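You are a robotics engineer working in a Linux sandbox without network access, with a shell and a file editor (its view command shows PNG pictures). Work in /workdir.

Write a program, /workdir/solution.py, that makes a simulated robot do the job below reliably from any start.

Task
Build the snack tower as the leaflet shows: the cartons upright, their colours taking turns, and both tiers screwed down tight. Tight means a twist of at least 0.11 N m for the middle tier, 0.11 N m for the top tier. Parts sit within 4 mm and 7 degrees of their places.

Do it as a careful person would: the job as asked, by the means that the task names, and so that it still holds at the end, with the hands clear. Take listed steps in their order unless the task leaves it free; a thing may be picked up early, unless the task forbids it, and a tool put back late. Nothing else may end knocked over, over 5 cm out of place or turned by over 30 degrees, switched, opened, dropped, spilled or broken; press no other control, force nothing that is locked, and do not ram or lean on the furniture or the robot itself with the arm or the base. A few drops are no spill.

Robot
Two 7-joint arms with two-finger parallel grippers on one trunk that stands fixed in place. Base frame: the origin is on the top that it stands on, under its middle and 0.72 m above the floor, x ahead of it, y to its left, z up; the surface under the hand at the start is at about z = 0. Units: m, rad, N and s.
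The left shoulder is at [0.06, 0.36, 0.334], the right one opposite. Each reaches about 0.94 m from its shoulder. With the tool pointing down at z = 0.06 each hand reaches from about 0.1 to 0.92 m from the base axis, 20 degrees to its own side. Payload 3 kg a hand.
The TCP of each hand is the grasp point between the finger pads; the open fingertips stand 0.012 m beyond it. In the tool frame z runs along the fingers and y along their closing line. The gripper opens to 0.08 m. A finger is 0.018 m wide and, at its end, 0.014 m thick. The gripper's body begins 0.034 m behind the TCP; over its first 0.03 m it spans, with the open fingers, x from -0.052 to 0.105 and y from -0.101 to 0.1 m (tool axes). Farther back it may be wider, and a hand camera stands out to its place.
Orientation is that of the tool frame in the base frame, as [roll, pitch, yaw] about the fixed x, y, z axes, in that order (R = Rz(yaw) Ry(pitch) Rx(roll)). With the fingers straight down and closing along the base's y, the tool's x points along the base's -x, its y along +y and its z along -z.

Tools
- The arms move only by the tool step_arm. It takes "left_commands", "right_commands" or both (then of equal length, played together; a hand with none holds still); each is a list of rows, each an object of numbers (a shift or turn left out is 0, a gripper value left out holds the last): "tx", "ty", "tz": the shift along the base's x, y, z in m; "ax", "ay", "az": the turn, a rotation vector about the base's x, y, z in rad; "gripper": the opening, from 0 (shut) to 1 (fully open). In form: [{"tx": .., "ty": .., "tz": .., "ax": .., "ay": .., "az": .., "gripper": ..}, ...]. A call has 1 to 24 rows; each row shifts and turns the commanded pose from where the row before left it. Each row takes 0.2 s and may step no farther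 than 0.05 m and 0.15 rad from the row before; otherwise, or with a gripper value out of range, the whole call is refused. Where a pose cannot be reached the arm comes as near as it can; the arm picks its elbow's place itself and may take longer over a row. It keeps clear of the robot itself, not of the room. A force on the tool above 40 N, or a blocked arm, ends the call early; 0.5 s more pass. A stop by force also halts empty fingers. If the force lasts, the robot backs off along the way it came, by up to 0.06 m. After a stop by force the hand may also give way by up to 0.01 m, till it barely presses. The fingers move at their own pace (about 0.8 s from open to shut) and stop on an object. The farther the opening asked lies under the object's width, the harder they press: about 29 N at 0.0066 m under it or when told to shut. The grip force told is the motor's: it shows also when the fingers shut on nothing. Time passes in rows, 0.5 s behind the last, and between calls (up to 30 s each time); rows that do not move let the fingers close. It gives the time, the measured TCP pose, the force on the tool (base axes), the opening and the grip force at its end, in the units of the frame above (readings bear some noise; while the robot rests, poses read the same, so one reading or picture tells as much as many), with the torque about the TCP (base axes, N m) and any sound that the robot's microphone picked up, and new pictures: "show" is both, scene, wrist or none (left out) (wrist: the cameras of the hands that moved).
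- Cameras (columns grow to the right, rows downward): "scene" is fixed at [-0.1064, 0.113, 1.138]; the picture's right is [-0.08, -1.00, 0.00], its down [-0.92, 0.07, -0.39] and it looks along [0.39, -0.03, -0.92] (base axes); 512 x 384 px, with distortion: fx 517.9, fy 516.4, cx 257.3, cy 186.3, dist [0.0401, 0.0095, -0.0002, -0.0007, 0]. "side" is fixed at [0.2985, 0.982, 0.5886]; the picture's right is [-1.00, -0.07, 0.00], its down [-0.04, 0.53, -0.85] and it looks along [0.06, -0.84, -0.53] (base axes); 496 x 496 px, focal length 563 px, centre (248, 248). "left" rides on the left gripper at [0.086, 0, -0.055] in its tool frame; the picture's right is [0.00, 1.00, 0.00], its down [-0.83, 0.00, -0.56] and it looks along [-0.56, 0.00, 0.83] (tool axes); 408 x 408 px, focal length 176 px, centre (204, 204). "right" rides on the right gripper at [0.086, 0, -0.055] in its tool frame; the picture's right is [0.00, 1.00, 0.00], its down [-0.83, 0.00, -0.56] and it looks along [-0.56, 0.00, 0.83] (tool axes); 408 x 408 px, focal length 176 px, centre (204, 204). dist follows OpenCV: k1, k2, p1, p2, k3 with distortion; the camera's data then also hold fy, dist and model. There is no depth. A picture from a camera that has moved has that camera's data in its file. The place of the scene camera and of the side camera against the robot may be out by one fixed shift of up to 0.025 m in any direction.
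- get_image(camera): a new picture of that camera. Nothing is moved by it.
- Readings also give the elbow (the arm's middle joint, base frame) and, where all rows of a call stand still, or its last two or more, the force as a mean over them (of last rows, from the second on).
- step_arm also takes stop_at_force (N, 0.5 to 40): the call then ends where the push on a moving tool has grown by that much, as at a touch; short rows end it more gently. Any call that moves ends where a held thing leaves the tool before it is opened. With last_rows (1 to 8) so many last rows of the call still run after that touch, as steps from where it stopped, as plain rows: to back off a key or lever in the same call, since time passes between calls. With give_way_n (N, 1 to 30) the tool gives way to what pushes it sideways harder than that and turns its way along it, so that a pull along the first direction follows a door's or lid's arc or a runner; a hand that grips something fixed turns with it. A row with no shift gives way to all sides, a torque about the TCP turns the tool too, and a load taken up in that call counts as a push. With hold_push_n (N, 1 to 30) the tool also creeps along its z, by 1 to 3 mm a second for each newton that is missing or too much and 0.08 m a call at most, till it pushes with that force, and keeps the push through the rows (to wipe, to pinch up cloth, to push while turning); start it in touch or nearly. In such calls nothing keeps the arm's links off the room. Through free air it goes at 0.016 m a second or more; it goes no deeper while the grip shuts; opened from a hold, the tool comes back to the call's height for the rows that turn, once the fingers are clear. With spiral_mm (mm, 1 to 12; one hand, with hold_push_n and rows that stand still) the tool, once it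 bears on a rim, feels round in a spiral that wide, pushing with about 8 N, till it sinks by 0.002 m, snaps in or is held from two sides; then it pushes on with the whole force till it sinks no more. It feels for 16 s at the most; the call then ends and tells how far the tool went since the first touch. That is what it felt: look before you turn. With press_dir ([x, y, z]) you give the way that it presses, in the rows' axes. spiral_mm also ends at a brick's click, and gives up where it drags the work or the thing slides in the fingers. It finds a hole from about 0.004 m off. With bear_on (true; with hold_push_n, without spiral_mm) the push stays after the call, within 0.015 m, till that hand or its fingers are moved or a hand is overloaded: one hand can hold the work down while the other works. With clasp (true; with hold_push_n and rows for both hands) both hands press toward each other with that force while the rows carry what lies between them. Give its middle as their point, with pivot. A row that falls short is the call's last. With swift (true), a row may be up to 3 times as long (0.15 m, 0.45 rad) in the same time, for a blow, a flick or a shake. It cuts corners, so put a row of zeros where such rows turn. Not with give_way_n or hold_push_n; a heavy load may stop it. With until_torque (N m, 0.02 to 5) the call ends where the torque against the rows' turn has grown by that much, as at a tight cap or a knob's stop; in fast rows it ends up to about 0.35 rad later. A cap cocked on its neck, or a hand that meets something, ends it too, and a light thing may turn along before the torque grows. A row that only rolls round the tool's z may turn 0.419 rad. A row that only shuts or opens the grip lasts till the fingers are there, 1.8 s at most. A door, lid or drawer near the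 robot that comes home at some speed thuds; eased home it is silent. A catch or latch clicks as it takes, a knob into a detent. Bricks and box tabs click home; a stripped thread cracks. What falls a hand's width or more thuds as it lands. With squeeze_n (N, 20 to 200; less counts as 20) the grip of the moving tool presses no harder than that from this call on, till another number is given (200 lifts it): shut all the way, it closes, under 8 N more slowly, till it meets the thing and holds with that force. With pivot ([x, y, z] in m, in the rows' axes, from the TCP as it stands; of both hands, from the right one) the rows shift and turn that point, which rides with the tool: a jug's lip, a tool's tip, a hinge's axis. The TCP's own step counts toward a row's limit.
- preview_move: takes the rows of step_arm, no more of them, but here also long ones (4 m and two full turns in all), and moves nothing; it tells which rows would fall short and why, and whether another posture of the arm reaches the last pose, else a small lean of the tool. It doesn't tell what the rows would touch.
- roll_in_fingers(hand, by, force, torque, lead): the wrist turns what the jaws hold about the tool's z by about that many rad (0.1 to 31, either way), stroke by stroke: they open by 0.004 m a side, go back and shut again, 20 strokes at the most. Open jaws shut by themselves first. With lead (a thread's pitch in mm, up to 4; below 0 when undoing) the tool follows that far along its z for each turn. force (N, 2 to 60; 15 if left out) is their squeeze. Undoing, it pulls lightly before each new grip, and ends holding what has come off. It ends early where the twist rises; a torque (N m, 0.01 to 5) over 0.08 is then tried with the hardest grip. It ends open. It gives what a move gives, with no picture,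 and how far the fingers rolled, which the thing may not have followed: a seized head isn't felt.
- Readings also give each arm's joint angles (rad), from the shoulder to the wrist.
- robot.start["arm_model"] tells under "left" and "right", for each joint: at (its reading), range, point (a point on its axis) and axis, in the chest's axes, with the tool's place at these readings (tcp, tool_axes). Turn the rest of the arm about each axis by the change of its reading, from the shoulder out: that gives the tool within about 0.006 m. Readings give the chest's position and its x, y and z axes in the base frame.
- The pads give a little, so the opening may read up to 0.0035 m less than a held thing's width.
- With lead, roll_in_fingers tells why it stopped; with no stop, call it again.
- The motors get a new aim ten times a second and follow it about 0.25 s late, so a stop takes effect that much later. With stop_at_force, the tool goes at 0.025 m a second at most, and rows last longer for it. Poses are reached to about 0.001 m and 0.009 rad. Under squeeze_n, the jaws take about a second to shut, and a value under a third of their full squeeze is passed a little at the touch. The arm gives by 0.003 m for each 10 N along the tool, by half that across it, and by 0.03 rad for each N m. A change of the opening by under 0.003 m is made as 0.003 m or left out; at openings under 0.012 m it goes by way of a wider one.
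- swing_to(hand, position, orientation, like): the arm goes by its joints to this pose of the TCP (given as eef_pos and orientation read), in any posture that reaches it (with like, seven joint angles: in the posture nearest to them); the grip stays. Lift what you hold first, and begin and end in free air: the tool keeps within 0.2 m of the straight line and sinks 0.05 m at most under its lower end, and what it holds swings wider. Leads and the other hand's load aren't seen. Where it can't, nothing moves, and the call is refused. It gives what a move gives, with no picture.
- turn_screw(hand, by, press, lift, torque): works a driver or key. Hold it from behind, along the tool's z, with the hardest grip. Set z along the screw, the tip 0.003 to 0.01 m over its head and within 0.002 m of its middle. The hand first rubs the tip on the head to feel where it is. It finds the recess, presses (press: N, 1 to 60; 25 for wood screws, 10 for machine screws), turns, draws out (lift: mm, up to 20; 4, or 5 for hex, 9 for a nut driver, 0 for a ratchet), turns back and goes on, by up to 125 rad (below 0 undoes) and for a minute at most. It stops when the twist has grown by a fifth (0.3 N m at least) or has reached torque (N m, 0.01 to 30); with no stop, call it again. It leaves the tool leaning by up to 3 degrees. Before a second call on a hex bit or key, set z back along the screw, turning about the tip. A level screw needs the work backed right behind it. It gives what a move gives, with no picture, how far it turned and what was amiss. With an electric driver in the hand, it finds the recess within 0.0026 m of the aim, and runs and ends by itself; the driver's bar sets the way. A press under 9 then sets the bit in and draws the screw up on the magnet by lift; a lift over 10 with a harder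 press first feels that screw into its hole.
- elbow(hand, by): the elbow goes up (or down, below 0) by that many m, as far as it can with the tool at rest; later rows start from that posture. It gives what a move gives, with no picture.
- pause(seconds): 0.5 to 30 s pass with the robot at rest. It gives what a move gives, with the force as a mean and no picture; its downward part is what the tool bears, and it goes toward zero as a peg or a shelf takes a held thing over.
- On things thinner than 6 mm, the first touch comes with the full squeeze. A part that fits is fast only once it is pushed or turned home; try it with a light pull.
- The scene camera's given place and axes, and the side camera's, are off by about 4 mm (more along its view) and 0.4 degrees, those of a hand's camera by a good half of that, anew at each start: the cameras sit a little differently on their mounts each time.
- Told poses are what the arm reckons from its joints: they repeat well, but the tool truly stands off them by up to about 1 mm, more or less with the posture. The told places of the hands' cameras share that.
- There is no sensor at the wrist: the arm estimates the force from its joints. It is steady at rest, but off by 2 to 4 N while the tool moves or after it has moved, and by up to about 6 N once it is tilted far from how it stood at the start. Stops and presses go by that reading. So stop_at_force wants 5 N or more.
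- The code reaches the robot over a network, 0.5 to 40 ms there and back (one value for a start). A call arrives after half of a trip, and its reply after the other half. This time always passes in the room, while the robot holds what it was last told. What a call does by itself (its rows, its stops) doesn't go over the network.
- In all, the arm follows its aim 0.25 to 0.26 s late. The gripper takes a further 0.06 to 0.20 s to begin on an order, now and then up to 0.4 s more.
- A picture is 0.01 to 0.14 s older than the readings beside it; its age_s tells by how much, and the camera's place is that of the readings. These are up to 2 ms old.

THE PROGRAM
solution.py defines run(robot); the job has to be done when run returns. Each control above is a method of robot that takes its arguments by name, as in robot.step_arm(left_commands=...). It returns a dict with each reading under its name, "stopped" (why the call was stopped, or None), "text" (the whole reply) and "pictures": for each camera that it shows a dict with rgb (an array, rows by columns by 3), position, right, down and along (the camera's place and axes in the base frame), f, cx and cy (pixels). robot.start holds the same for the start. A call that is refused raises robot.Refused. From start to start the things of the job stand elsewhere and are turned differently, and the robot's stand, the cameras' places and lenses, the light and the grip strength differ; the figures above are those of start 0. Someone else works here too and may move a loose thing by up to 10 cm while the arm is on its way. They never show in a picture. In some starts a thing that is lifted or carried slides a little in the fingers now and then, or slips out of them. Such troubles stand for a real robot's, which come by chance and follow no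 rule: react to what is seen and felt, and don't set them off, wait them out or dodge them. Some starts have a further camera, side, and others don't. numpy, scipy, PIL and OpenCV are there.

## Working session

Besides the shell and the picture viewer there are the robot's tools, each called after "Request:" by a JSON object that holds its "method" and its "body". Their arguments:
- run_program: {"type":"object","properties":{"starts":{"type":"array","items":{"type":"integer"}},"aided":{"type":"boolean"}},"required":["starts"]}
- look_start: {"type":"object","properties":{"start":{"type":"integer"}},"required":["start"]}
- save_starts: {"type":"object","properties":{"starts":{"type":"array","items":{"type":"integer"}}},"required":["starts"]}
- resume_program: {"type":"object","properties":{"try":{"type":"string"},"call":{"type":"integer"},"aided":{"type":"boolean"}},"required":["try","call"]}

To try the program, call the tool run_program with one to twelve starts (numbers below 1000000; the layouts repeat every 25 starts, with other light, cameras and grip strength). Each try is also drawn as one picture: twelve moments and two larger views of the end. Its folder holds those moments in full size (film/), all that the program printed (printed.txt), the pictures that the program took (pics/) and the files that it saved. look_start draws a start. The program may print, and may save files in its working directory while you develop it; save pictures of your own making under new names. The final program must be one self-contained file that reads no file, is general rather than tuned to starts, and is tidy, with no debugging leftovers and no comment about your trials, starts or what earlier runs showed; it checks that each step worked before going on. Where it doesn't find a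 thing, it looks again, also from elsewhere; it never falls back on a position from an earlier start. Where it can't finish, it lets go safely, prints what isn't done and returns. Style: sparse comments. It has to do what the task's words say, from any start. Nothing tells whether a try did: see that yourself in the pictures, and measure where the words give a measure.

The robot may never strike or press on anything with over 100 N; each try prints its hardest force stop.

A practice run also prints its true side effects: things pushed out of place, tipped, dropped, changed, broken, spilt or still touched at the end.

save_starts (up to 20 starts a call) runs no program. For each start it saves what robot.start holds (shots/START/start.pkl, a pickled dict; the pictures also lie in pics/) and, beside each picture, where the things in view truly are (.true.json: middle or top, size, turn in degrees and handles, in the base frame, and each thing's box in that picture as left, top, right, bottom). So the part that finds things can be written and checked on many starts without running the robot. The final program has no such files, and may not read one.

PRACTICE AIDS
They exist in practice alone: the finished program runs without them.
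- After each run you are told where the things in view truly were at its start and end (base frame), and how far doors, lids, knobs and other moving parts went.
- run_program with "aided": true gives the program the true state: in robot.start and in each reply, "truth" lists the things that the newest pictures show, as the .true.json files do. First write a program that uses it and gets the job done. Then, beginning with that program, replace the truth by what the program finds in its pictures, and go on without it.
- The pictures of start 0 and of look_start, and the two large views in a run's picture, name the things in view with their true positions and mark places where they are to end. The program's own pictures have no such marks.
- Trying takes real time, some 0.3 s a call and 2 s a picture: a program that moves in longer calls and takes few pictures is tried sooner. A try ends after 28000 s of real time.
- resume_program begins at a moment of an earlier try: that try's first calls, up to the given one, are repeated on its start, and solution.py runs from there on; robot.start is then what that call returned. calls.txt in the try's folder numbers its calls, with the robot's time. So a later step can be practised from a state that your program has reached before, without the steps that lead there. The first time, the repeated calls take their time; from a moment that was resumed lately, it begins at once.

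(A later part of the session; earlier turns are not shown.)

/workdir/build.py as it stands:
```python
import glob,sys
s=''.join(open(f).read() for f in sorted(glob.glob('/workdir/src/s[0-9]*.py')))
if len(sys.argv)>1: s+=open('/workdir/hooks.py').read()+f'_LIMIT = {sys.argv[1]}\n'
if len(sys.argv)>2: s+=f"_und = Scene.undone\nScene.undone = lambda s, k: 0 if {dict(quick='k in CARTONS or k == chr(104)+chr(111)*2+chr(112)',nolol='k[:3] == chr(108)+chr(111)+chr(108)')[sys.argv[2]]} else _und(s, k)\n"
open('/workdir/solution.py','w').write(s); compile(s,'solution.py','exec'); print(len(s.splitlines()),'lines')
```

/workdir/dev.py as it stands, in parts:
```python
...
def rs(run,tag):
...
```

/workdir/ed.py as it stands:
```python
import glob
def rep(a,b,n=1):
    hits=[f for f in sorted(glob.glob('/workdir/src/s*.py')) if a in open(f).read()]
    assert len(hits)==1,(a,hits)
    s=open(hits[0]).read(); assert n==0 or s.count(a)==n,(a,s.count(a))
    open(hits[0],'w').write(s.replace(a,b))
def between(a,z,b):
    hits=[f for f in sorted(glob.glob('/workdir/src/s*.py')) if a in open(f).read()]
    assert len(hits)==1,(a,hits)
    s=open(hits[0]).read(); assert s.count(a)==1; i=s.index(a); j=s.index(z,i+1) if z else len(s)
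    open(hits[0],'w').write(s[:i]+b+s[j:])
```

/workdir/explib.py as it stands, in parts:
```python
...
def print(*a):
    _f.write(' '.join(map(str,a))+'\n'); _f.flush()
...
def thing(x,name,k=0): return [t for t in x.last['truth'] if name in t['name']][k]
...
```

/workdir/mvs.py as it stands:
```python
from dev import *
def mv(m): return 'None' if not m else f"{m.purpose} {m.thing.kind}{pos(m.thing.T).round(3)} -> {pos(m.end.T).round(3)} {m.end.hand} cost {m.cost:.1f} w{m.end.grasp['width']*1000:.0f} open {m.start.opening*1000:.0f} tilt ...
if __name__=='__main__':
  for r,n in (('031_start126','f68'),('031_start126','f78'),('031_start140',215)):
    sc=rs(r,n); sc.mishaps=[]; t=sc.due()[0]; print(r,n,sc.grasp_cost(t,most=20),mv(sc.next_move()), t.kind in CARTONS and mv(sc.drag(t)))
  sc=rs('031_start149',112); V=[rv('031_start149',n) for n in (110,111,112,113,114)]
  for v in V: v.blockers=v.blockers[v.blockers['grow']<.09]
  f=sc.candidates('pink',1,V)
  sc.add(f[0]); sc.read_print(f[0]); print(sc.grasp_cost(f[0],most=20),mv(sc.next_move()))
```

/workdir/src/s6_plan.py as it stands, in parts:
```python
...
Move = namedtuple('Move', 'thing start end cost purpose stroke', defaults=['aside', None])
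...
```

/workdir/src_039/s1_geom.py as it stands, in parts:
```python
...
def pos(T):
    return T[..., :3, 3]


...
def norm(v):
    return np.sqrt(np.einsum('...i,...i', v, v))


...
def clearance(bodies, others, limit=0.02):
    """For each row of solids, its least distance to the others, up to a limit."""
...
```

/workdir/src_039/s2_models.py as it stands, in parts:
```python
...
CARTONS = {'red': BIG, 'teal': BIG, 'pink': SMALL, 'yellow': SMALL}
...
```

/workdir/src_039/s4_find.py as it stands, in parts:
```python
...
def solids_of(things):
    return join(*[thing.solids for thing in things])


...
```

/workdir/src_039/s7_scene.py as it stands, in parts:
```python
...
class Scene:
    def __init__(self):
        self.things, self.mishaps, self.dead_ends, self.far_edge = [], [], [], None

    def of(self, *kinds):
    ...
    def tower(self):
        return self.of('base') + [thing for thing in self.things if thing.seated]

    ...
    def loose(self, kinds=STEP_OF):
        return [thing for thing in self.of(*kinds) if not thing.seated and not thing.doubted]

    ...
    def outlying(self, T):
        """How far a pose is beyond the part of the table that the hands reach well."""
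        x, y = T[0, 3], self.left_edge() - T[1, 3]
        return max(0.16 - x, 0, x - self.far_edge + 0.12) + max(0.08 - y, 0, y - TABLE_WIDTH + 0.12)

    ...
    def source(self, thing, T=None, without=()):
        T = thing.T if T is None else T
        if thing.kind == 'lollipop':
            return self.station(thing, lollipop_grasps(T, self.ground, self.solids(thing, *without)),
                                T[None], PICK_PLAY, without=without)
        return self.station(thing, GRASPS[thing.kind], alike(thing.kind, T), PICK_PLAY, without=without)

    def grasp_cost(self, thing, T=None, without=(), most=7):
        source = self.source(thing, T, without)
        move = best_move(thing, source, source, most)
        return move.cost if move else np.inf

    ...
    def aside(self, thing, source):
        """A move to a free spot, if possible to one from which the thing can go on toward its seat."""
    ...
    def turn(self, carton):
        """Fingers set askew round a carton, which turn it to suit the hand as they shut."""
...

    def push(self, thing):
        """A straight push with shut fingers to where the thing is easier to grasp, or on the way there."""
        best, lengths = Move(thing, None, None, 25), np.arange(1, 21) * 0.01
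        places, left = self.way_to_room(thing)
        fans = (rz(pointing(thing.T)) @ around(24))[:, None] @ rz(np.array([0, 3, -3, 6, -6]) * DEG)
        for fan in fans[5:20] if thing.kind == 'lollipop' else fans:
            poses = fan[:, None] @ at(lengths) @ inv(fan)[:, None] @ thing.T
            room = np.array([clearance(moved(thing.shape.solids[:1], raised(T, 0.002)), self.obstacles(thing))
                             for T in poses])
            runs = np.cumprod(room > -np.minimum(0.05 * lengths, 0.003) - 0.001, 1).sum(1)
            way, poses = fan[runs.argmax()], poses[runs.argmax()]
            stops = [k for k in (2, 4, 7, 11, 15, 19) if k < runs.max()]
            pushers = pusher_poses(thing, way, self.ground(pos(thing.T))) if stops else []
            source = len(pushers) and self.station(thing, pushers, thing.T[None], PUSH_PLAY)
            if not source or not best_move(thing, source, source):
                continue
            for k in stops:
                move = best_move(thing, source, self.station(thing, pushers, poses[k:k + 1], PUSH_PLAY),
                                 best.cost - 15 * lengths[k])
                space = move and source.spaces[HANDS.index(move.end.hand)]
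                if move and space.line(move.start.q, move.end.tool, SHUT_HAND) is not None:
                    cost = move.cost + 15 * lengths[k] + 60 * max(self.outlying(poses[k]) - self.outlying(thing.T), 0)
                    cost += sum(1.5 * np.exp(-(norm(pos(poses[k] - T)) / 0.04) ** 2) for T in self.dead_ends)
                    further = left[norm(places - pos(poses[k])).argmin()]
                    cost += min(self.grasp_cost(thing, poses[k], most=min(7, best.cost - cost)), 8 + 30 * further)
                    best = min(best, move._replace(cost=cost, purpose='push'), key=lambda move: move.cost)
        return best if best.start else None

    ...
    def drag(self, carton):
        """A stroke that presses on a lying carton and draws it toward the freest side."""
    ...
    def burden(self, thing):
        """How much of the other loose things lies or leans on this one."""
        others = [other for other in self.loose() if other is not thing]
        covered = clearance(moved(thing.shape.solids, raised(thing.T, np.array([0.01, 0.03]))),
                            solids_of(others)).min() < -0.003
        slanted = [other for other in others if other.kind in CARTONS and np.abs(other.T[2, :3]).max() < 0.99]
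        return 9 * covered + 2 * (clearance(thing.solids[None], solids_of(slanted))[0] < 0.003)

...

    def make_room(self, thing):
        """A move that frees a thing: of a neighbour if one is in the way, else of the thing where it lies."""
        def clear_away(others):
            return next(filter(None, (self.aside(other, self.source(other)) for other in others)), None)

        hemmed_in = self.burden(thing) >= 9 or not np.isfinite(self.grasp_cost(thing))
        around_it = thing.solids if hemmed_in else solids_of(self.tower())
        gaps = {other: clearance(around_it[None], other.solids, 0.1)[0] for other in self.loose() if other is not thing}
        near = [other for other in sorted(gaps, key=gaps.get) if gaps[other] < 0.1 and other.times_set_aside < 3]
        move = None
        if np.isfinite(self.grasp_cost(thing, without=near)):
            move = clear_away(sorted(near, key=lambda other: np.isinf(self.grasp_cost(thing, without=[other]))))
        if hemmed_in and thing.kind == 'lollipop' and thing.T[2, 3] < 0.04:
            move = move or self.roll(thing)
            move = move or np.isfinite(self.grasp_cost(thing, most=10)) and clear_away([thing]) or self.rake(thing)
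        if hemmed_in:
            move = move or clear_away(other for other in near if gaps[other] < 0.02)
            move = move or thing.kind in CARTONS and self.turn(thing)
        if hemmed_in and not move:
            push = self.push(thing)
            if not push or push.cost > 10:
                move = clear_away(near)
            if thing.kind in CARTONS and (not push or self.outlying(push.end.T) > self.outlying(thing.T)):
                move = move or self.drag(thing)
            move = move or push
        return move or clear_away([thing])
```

```bash
cd /workdir && cat runs/03[5-9]_start*/out.txt | grep -c " swin " ; cat runs/03[5-9]_start*/out.txt | grep " swin " | awk '$6>0.25' | cut -c1-130 | awk '{ $1="";$2="";print}' | sort | head -50;  cat runs/03[5-9]_start*/out.txt | grep " swin " | awk '$6>0.25' | wc -l; cat runs/03[5-9]_start*/out.txt | grep REFUSED | cut -c1-120 | sort | uniq -c | sort -rn | head -30; grep -B6 "STOP.*blocked" runs/035_start165/out.txt | cut -c1-150
```

```text
5338
  swin l dq 0.26 e(-0.1 -0.2 0.4) q[ 1.8 -0.1 0.5 2.9 2.7 -0.4 0.3] z123.1 w64.3
  swin l dq 0.26 e(0.1 -0.5 0.2) q[ 1.5 0. -0.2 2.6 -0.3 0.4 1.7] z132.5 w64.0
  swin l dq 0.26 e(0.1 0.5 -0.3) q[ 0.9 0. 0.3 2.4 -0. 0.7 1.6] z192.3 w0.0
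  swin l dq 0.27 e(-0.2 -0.3 0.1) q[-0.8 0. -0.3 2.8 -2.3 -0.4 -2.8] z125.0 w47.2
  swin l dq 0.28 e(-0.4 -0.3 -0.0) q[ 0.6 -0. 0.4 2.2 0. 0.9 -1.6] z280.6 w37.3
  swin l dq 0.28 e(0.1 0.1 0.1) q[-0.6 0. 0.3 2.7 1.2 -0. 0.9] z153.4 w37.1
  swin l dq 0.28 e(0.3 -0.6 -0.2) q[-0.6 0. -0.5 2.6 0.5 1.1 0.4] z142.4 w38.8
  swin l dq 0.29 e(0.2 -0.2 0.8) q[0.4 0. 0.3 2.2 0.1 1.1 0.5] z260.9 w57.0
  swin l dq 0.30 e(-0.4 0.0 -0.3) q[ 0.8 0. -0.1 2.4 0. 0.7 -1.3] z216.2 w21.3
  swin l dq 0.30 e(0.6 -0.1 0.7) q[-1. -0. 0.9 2.8 2.7 -0.4 -2.7] z122.3 w37.2
  swin l dq 0.31 e(-0.3 -0.5 -0.4) q[ 1.4 0. -1.1 2.6 0.1 0.8 -0.7] z135.4 w21.4
  swin l dq 0.31 e(0.3 0.0 0.4) q[ 1. -0. -0.8 2.5 0. 0.8 0.2] z162.7 w0.2
  swin l dq 0.33 e(0.2 0.3 -0.4) q[ 0.3 -0. -0. 2.4 0.1 1. -2.9] z208.8 w0.0
  swin l dq 0.34 e(8.3 13.5 0.6) q[-0.1 -0.2 0.2 2.8 -0. 0.8 -3.1] z171.3 w0.0 STOP eft hand): the held thing left
  swin l dq 0.37 e(0.0 0.5 0.4) q[-0.8 -0. 0.3 2.5 0. 0.7 -2.6] z195.2 w57.1
  swin l dq 0.39 e(-0.1 0.1 0.3) q[ 0.2 0. 0.5 2.9 2.7 -0.5 0.8] z119.3 w31.4
  swin l dq 0.46 e(-0.2 -0.3 -0.2) q[ 0.7 0. -0.5 2.7 -2.1 0.5 -0.8] z125.8 w0.2
  swin l dq 0.87 e(0.3 -0.4 0.3) q[ 0.5 -0. -0.3 2.5 0.1 0.8 0.2] z161.8 w0.2
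  swin l dq 1.46 e(-54.9 -170.6 -73.6) q[ 1.3 -0. -0.2 2.4 0. 0.7 1.5] z212.5 w13.9 STOP eft hand): the held thi
  swin r dq 0.26 e(0.1 0.0 0.1) q[ 2.2 0. -0.9 2.2 -1.1 1. -1. ] z306.3 w19.7
  swin r dq 0.26 e(0.2 -0.2 -0.2) q[ 1.3 -0. -0.3 2.2 0.1 1. 0.4] z294.4 w37.3
  swin r dq 0.26 e(0.6 -0.5 0.5) q[ 0.4 -0. 0.6 2.1 0.1 1.1 -1.9] z342.8 w19.6
  swin r dq 0.27 e(-0.1 0.1 -0.3) q[-1. -0.1 0.3 2.7 2.6 -0.4 -1.5] z153.8 w30.3
  swin r dq 0.28 e(-0.0 0.1 -0.1) q[ 1.2 0. -0.1 2.9 2.7 -0.3 0.2] z101.0 w46.1
  swin r dq 0.28 e(-0.0 0.2 -0.0) q[0.5 0. 0.4 1.8 0.1 1.5 0.9] z439.2 w30.7
  swin r dq 0.28 e(0.0 -0.5 0.2) q[ 0.5 0. 0.5 2.4 -0. 0.8 -1.6] z217.5 w21.2
  swin r dq 0.30 e(0.0 -0.4 0.1) q[ 0.5 0. 0.5 2.4 -0. 0.7 -1.6] z216.1 w21.4
  swin r dq 0.30 e(0.1 0.1 -0.2) q[ 1.5 -0. -0.5 2.4 -0.1 0.8 1.9] z216.4 w21.3
  swin r dq 0.30 e(0.3 0.0 0.0) q[ 1. 0. -0.4 2.7 -0.6 0.9 -0.5] z115.3 w0.0
  swin r dq 0.30 e(0.7 -0.2 0.3) q[ 0.3 -0. 0.1 2.7 0.1 0.5 1.7] z150.1 w0.0
  swin r dq 0.32 e(-2.8 1.6 -87.9) q[ 0.5 0.5 -0.6 2.3 0.7 0.7 1.7] z52.5 w4.5 STOP ight hand): the held thing lef
  swin r dq 0.33 e(0.6 0.3 0.0) q[ 0.1 -0. -0. 1.7 0.8 1.8 0.3] z545.8 w80.0
  swin r dq 0.34 e(-0.1 -0.0 -0.7) q[-0. -0. 0.1 2.6 -0.5 0.8 -3.5] z137.5 w15.7
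  swin r dq 0.36 e(0.0 -0.1 -0.1) q[1. 0. 0. 2.5 0.3 0.6 1.6] z183.3 w11.2
  swin r dq 0.48 e(0.4 0.0 0.2) q[ 0.3 0. -0.6 2.6 -0.1 0.7 -0.4] z139.3 w45.7
  swin r dq 0.49 e(32.2 -52.0 11.3) q[ 0.3 -0.8 0. 2.2 0.6 1.2 0.2] z645.5 w79.8 STOP ight hand): the arm was b
  swin r dq 0.50 e(-68.9 -21.0 4.5) q[ 0.3 -0.7 -0.1 1.9 -0.3 1.6 0.5] z684.8 w80.0 STOP ight hand): the arm was b
  swin r dq 0.58 e(0.2 -0.1 -0.1) q[ 0.5 -0. 0.6 2.4 0.1 0.9 0.2] z192.9 w72.5
  swin r dq 0.69 e(0.0 -0.3 0.4) q[0.1 0. 0. 2.8 1.5 1.6 0.3] z230.5 w80.0
  swin r dq 1.13 e(-161.0 -142.9 -205.5) q[-0.6 -0.1 -0. 2.7 0.2 0.9 -2.8] z168.8 w8.1 STOP ight hand): the held t
  swin r dq 2.61 e(-0.3 -0.4 0.2) q[-0.8 -0.6 0.4 2. 2.5 0.1 -3. ] z756.4 w37.4
  swin r dq 3.54 e(10.0 169.4 -10.0) q[ 0.9 0. 0.2 2.5 -0.1 0.4 0.2] z205.1 w9.2 STOP ight hand): the held thing l
42
      7    REFUSED [ 1.91  0.31  0.32  2.86  2.45 -0.21  0.48] it found no way there; nothing moved
      6    REFUSED [-1.48  1.33  1.47  2.85 -1.9  -0.33 -0.34] it found no way there; nothing moved
      6    REFUSED [ 1.17  0.78  0.17  1.47  0.07  0.87 -1.47] it found no way there; nothing moved
      6    REFUSED [ 0.5   0.2   0.14  2.89  2.7  -0.06 -0.07] it found no way there; nothing moved
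      5    REFUSED [1.19 0.6  0.15 1.89 0.82 0.29 1.8 ] it found no way there; nothing moved
      5    REFUSED [ 1.14  0.88  0.24  1.31  0.17  1.07 -1.94] it found no way there; nothing moved
      5    REFUSED [ 1.11  0.86  0.26  1.37  0.19  0.96 -1.76] it found no way there; nothing moved
      4    REFUSED [ 1.89  0.31  0.34  2.85  2.45 -0.22  0.48] it found no way there; nothing moved
      4    REFUSED [ 1.89  0.29  0.34  2.87  2.46 -0.22  0.47] it found no way there; nothing moved
      4    REFUSED [ 1.86  0.29  0.36  2.88  2.44 -0.22  0.49] it found no way there; nothing moved
      4    REFUSED [ 1.2   0.61  0.13  1.57 -0.09  0.96 -1.98] it found no way there; nothing moved
      4    REFUSED [ 1.16  0.94  0.21  1.22  0.18  0.78 -1.82] it found no way there; nothing moved
      4    REFUSED [ 1.13  0.58  0.21  1.74  0.06  0.89 -1.98] it found no way there; nothing moved
      4    REFUSED [ 1.1   0.61  0.23  1.77 -0.    0.53 -2.09] it found no way there; nothing moved
      4    REFUSED [ 0.51  0.2   0.13  2.89  2.7  -0.06 -0.07] it found no way there; nothing moved
      3    REFUSED [-2.05  1.49  1.09  2.88 -1.32  1.46  1.38] it found no way there; nothing moved
      3    REFUSED [-2.03  1.53  1.4   2.87 -0.95  1.64  1.44] it found no way there; nothing moved
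      3    REFUSED [-1.57  0.9  -1.09  2.62  0.67  1.75 -0.91] it found no way there; nothing moved
      3    REFUSED [ 1.94  0.31  0.3   2.86  2.45 -0.21  0.49] it found no way there; nothing moved
      3    REFUSED [ 1.93  0.31  0.31  2.86  2.44 -0.21  0.5 ] it found no way there; nothing moved
      3    REFUSED [ 1.92  0.31  0.31  2.86  2.45 -0.21  0.49] it found no way there; nothing moved
      3    REFUSED [ 1.92  0.28  0.32  2.88  2.45 -0.21  0.49] it found no way there; nothing moved
      3    REFUSED [ 1.88  0.29  0.35  2.88  2.45 -0.22  0.49] it found no way there; nothing moved
      3    REFUSED [ 1.88  0.29  0.35  2.88  2.44 -0.22  0.49] it found no way there; nothing moved
      3    REFUSED [ 1.87  0.29  0.36  2.88  2.44 -0.22  0.49] it found no way there; nothing moved
      3    REFUSED [ 1.86  0.29  0.36  2.87  2.45 -0.22  0.47] it found no way there; nothing moved
      3    REFUSED [ 1.85  0.29  0.37  2.87  2.44 -0.22  0.48] it found no way there; nothing moved
      3    REFUSED [ 1.85  0.29  0.36  2.87  2.45 -0.22  0.47] it found no way there; nothing moved
      3    REFUSED [ 1.84  0.29  0.38  2.87  2.44 -0.22  0.48] it found no way there; nothing moved
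      3    REFUSED [ 1.15  0.79  0.19  1.41  0.17  1.15 -2.24] it found no way there; nothing moved
   1274 2225.0 step l n8 by(1.2 -0.3 90.0|-0.4 -0.1 0.5) e(1.3 0.6 -0.2|0.3 0.0 0.0) F[0.8, 0.7, 0.1] Tz -0.08 z142.0 w21.0 
  look v344 0.1s hold q0.76 (-0.1 -0.0 -0.3|-0.0 -0.0 0.0) err(-1.5 -0.0 0.2) tilt 83.1/82;
 PUT seat lollipop[ 0.22  -0.29   0.134] lean 83 -> [0.325 0.104 0.266] lean 0 left cost 2.3 w21 tilt 91 [0.0s]
   1276 2227.6 swin l dq 0.06 e(-0.1 0.3 0.1) q[ 0.4  0.   0.3  2.   0.6  1.7 -2. ] z374.2 w21.0 
   1277 2229.7 swin l dq 0.01 e(-0.2 0.3 0.2) q[-0.3 -0.2  0.4  2.5  1.2  2.  -3. ] z395.8 w20.8 
   1278 2231.2 swin l dq 0.01 e(-0.2 0.3 0.2) q[-0.3 -0.2  0.4  2.5  1.2  2.  -3. ] z395.8 w20.8 
   1279 2234.1 swin r dq 0.49 e(32.2 -52.0 11.3) q[ 0.3 -0.8  0.   2.2  0.6  1.2  0.2] z645.5 w79.8 STOP ight hand): the arm was blocked (forearm on s
```

```bash
cd /workdir && export OMP_NUM_THREADS=1 && python - <<'E'
from ed import *
rep("        self.things, self.mishaps, self.dead_ends, self.far_edge = [], [], [], None\n",
    "        self.things, self.far_edge = [], None\n        self.mishaps, self.dead_ends, self.tried = [], [], []\n")
rep("    def push(self, thing):\n        \"\"\"A straight push","    def push(self, thing, most=25):\n        \"\"\"A straight push")
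rep("Move(thing, None, None, 25), np.arange(1, 21)","Move(thing, None, None, most), np.arange(1, 21)")
between("    def make_room(self, thing):",None,'''    def least_tried(self, thing, *means):
        """A move by the first of some means that gives one, beginning with those used least where the thing lies."""
        used = [name for name, T in self.tried if norm(pos(T - thing.T)) < 0.012]
        for plan in sorted(means, key=lambda plan: used.count(plan.__name__)):
            if move := plan(thing):
                self.tried.append((plan.__name__, thing.T))
                return move
        return None

    def make_room(self, thing):
        """A move that frees a thing: of a neighbour if one is in the way, else of the thing where it lies."""
        def clear_away(others):
            return next(filter(None, (self.aside(other, self.source(other)) for other in others)), None)

        def awkward_pick(_):
            return np.isfinite(self.grasp_cost(thing, most=10)) and clear_away([thing])

        def push_clear(_):
            return self.push(thing, most=10)

        hemmed_in = self.burden(thing) >= 9 or not np.isfinite(self.grasp_cost(thing))
        around_it = thing.solids if hemmed_in else solids_of(self.tower())
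        gaps = {other: clearance(around_it[None], other.solids, 0.1)[0] for other in self.loose() if other is not thing}
        near = [other for other in sorted(gaps, key=gaps.get) if gaps[other] < 0.1 and other.times_set_aside < 3]
        move = None
        if np.isfinite(self.grasp_cost(thing, without=near)):
            move = clear_away(sorted(near, key=lambda other: np.isinf(self.grasp_cost(thing, without=[other]))))
        if hemmed_in and thing.kind == 'lollipop' and thing.T[2, 3] < 0.04:
            move = move or self.least_tried(thing, self.roll, awkward_pick, push_clear, self.rake, self.push)
        if hemmed_in:
            move = move or clear_away(other for other in near if gaps[other] < 0.02)
            move = move or thing.kind in CARTONS and self.turn(thing)
        if hemmed_in and not move:
            push = self.push(thing)
            if not push or push.cost > 10:
                move = clear_away(near)
            if thing.kind in CARTONS and (not push or self.outlying(push.end.T) > self.outlying(thing.T)):
                move = move or self.drag(thing)
            elif thing.kind in CARTONS and push.cost > 15:
                move = move or self.least_tried(thing, self.drag, self.push)
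            move = move or push
        return move or clear_away([thing])
''')
E
cat > t3.py <<'E'
from mvs import *
R='039_start315'
tags=sorted([int(os.path.basename(f)[1:-4]) for f in glob.glob(f'runs/{R}/f*.pkl')])
for tag in [t for t in tags if 85<t<150]:
    sc=rs(R,f'f{tag}'); sc.mishaps=[]
    t=sc.loose(['red'])[0]
    print(tag,pos(t.T).round(3),mv(sc.drag(t)))
E
python t3.py; grep -n "" runs/039_start315/calls.txt | sed -n 945,990p | cut -c1-100 | grep -n "get_image" | tail -3; sed -n 984,988p runs/039_start315/calls.txt | cut -c1-120
```

```text
87 [0.493 0.13  0.011] roll red[0.493 0.13  0.011] -> [0.471 0.169 0.011] left cost 0.7 w0 open 0 tilt 25 z 0.0387 q [ 0.7  0.4 -0.3  2.4 -1.4  0.2 -0.8]
92 [0.494 0.103 0.01 ] roll red[0.494 0.103 0.01 ] -> [0.472 0.142 0.01 ] left cost 1.1 w0 open 0 tilt 25 z 0.0377 q [0.3 0.5 0.1 2.2 0.2 0.9 0.3]
97 [0.495 0.074 0.011] roll red[0.495 0.074 0.011] -> [0.473 0.035 0.011] left cost 0.3 w0 open 0 tilt 10 z 0.0371 q [0.5 0.5 0.2 2.2 0.2 0.5 1. ]
109 [0.494 0.101 0.011] roll red[0.494 0.101 0.011] -> [0.472 0.14  0.011] left cost 0.8 w0 open 0 tilt 25 z 0.0385 q [0.3 0.5 0.1 2.2 0.2 0.9 0.3]
114 [0.492 0.126 0.011] roll red[0.492 0.126 0.011] -> [0.469 0.164 0.011] left cost 0.7 w0 open 0 tilt 25 z 0.0385 q [0.4 0.5 0.  2.2 0.2 0.9 0.3]
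119 [0.494 0.107 0.011] roll red[0.494 0.107 0.011] -> [0.472 0.146 0.011] left cost 0.8 w0 open 0 tilt 25 z 0.0388 q [0.3 0.5 0.1 2.2 0.2 0.9 0.3]
124 [0.491 0.129 0.011] roll red[0.491 0.129 0.011] -> [0.468 0.168 0.011] left cost 0.7 w0 open 0 tilt 25 z 0.0389 q [0.3 0.5 0.1 2.2 0.2 0.9 0.3]
129 [0.492 0.155 0.011] roll red[0.492 0.155 0.011] -> [0.47  0.194 0.011] left cost 0.2 w0 open 0 tilt 10 z 0.0375 q [0.3 0.4 0.1 2.4 0.1 0.5 0.3]
134 [0.495 0.077 0.011] roll red[0.495 0.077 0.011] -> [0.472 0.038 0.011] left cost 0.8 w0 open 0 tilt 25 z 0.0383 q [0.4 0.6 0.2 2.  0.2 0.9 0.4]
139 [0.494 0.096 0.011] roll red[0.494 0.096 0.011] -> [0.494 0.051 0.011] left cost 0.3 w0 open 0 tilt 10 z 0.0367 q [ 0.6  0.5 -0.   2.3 -0.5  0.3  1.6]
144 [0.495 0.067 0.012] roll red[0.495 0.067 0.012] -> [0.473 0.028 0.012] left cost 0.4 w0 open 0 tilt 10 z 0.0376 q [ 0.6  0.5  0.   2.3 -0.2  0.1 -2.8]
149 [0.495 0.084 0.011] roll red[0.495 0.084 0.011] -> [0.495 0.039 0.011] left cost 0.3 w0 open 0 tilt 10 z 0.0366 q [ 0.6  0.5 -0.   2.3 -0.5  0.3  1.6]
33:977:977 1710.8 s get_image
42:986:986 1722.3 s get_image
46:990:990 1731.6 s get_image
984 1721.3 s step_arm
985 1722.3 s swing_to
986 1722.3 s get_image
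987 1726.5 s swing_to
988 1729.5 s swing_to
```

```bash
cd /workdir && for d in runs/03[1-9]_start*; do [ -f $d/out.txt ] && echo "$(( ${d##*start} % 25 )) ${d#runs/} $(grep -m1 FOUND $d/out.txt | grep -o 'lollipop\[[^]]*\]' | sed 's/lollipop//' | tr -s ' \n' ' ') rolls $(grep -c 'MOVE roll lol' $d/out.txt) rakes $(grep -c 'MOVE rake' $d/out.txt) miss $(grep -c 'stick did not' $d/out.txt)"; done | sort -n; python build.py 2400 quick
```

```text
0 031_start125 [ 0.43 -0.23 0.02] [ 0.19 -0.32 0.01] [ 0.32 -0.34 0.02]  rolls 0 rakes 0 miss 2
1 031_start126 [ 0.32 -0.51 0.02] [ 0.25 -0.49 0.02]  rolls 0 rakes 0 miss 0
1 035_start151 [ 0.32 -0.52 0.02] [ 0.25 -0.49 0.01]  rolls 1 rakes 0 miss 0
2 031_start127 [ 0.21 -0.52 0.01] [ 0.14 -0.53 0.01] [ 0.36 -0.49 0.02]  rolls 0 rakes 0 miss 3
2 037_start302  rolls 0 rakes 0 miss 0
3 035_start153 [ 0.32 -0.31 0.02] [ 0.26 -0.38 0.02] [ 0.28 -0.26 0.02]  rolls 1 rakes 0 miss 1
4 035_start154 [ 0.35 -0.28 0.02] [ 0.42 -0.18 0.02] [ 0.27 -0.33 0.02]  rolls 1 rakes 0 miss 0
5 031_start130 [ 0.24 -0.33 0.01] [ 0.27 -0.4 0.02] [ 0.33 -0.3 0.02]  rolls 0 rakes 0 miss 0
6 035_start156 [ 0.33 -0.64 0.02] [ 0.17 -0.42 0.01] [ 0.34 -0.62 0.03]  rolls 0 rakes 0 miss 0
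7 031_start132 [ 0.23 -0.43 0.01] [ 0.17 -0.54 0.01] [ 0.32 -0.55 0.05]  rolls 0 rakes 0 miss 0
8 031_start133 [ 0.27 -0.35 0.02] [ 0.3 -0.49 0.02] [ 0.38 -0.44 0.01]  rolls 0 rakes 0 miss 0
9 035_start159 [ 0.29 -0.46 0.01] [ 0.44 -0.3 0.02] [ 0.31 -0.38 0.02]  rolls 0 rakes 0 miss 0
11 031_start136 [ 0.23 -0.37 0.02] [ 0.34 -0.44 0.02] [ 0.29 -0.4 0.01]  rolls 1 rakes 0 miss 1
12 031_start137 [ 0.17 -0.31 0.01] [ 0.3 -0.25 0.02] [ 0.22 -0.38 0.01]  rolls 1 rakes 0 miss 0
12 039_start312 [ 0.17 -0.31 0.01] [ 0.22 -0.37 0.01] [ 0.29 -0.25 0.02]  rolls 1 rakes 0 miss 0
13 039_start313 [ 0.15 -0.25 0.01] [ 0.33 -0.35 0.02] [ 0.34 -0.38 0.02]  rolls 0 rakes 0 miss 1
14 031_start139 [ 0.43 -0.27 0.02] [ 0.23 -0.44 0.01] [ 0.37 -0.41 0.02]  rolls 0 rakes 0 miss 0
14 039_start314 [ 0.43 -0.27 0.02] [ 0.23 -0.44 0.01] [ 0.37 -0.41 0.02]  rolls 0 rakes 0 miss 0
15 031_start140 [ 0.17 -0.34 0.01] [ 0.43 -0.2 0.02] [ 0.23 -0.3 0.02]  rolls 9 rakes 5 miss 1
15 032_start15 [ 0.23 -0.29 0.02] [ 0.43 -0.2 0.02] [ 0.17 -0.33 0.01]  rolls 0 rakes 0 miss 0
15 034_start15 [ 0.23 -0.29 0.02] [ 0.43 -0.2 0.02] [ 0.17 -0.33 0.01]  rolls 0 rakes 0 miss 0
15 035_start165 [ 0.43 -0.2 0.02] [ 0.17 -0.34 0.01] [ 0.23 -0.29 0.02]  rolls 5 rakes 2 miss 3
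15 039_start315 [ 0.43 -0.2 0.02] [ 0.23 -0.29 0.02] [ 0.17 -0.33 0.01]  rolls 6 rakes 7 miss 4
16 031_start141 [ 0.23 -0.42 0.02] [ 0.23 -0.33 0.02] [ 0.27 -0.48 0.01]  rolls 1 rakes 0 miss 0
16 035_start166 [ 0.23 -0.33 0.02] [ 0.23 -0.42 0.02]  rolls 1 rakes 0 miss 0
16 039_start316 [ 0.26 -0.48 0.01] [ 0.23 -0.42 0.02] [ 0.23 -0.33 0.02]  rolls 1 rakes 0 miss 0
17 039_start317 [ 0.23 -0.45 0.02] [ 0.33 -0.28 0.02] [ 0.29 -0.37 0.02]  rolls 1 rakes 0 miss 0
18 039_start318 [ 0.48 -0.37 0.02] [ 0.35 -0.42 0.02] [ 0.24 -0.53 0.02]  rolls 0 rakes 0 miss 0
19 039_start319 [ 0.44 -0.18 0.02] [ 0.35 -0.37 0.02] [ 0.22 -0.31 0.01]  rolls 0 rakes 0 miss 0
20 035_start170 [ 0.22 -0.29 0.01] [ 0.34 -0.3 0.02] [ 0.31 -0.4 0.02]  rolls 1 rakes 0 miss 1
20 039_start320 [ 0.22 -0.29 0.01] [ 0.34 -0.3 0.02] [ 0.31 -0.4 0.02]  rolls 1 rakes 0 miss 0
21 035_start146 [ 0.17 -0.42 0.01] [ 0.31 -0.34 0.02] [ 0.31 -0.31 0.02]  rolls 1 rakes 1 miss 2
21 039_start321 [ 0.31 -0.34 0.02] [ 0.17 -0.42 0.01] [ 0.31 -0.31 0.02]  rolls 6 rakes 1 miss 0
22 035_start147 [ 0.35 -0.24 0.02] [ 0.24 -0.33 0.02] [ 0.27 -0.31 0.02]  rolls 0 rakes 0 miss 0
22 035_start172 [ 0.35 -0.24 0.02] [ 0.27 -0.31 0.02] [ 0.24 -0.33 0.02]  rolls 0 rakes 0 miss 0
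22 039_start322 [ 0.35 -0.24 0.02] [ 0.26 -0.31 0.02] [ 0.23 -0.32 0.02]  rolls 0 rakes 0 miss 0
23 039_start323 [ 0.36 -0.09 0.02] [ 0.23 -0.32 0.02] [ 0.24 -0.37 0.02]  rolls 0 rakes 0 miss 2
24 031_start149 [ 0.24 -0.32 0.02] [ 0.3 -0.39 0.02] [ 0.22 -0.43 0.01]  rolls 0 rakes 0 miss 0
24 035_start174 [ 0.3 -0.39 0.02] [ 0.21 -0.43 0.01] [ 0.24 -0.32 0.02]  rolls 2 rakes 0 miss 0
2789 lines
```

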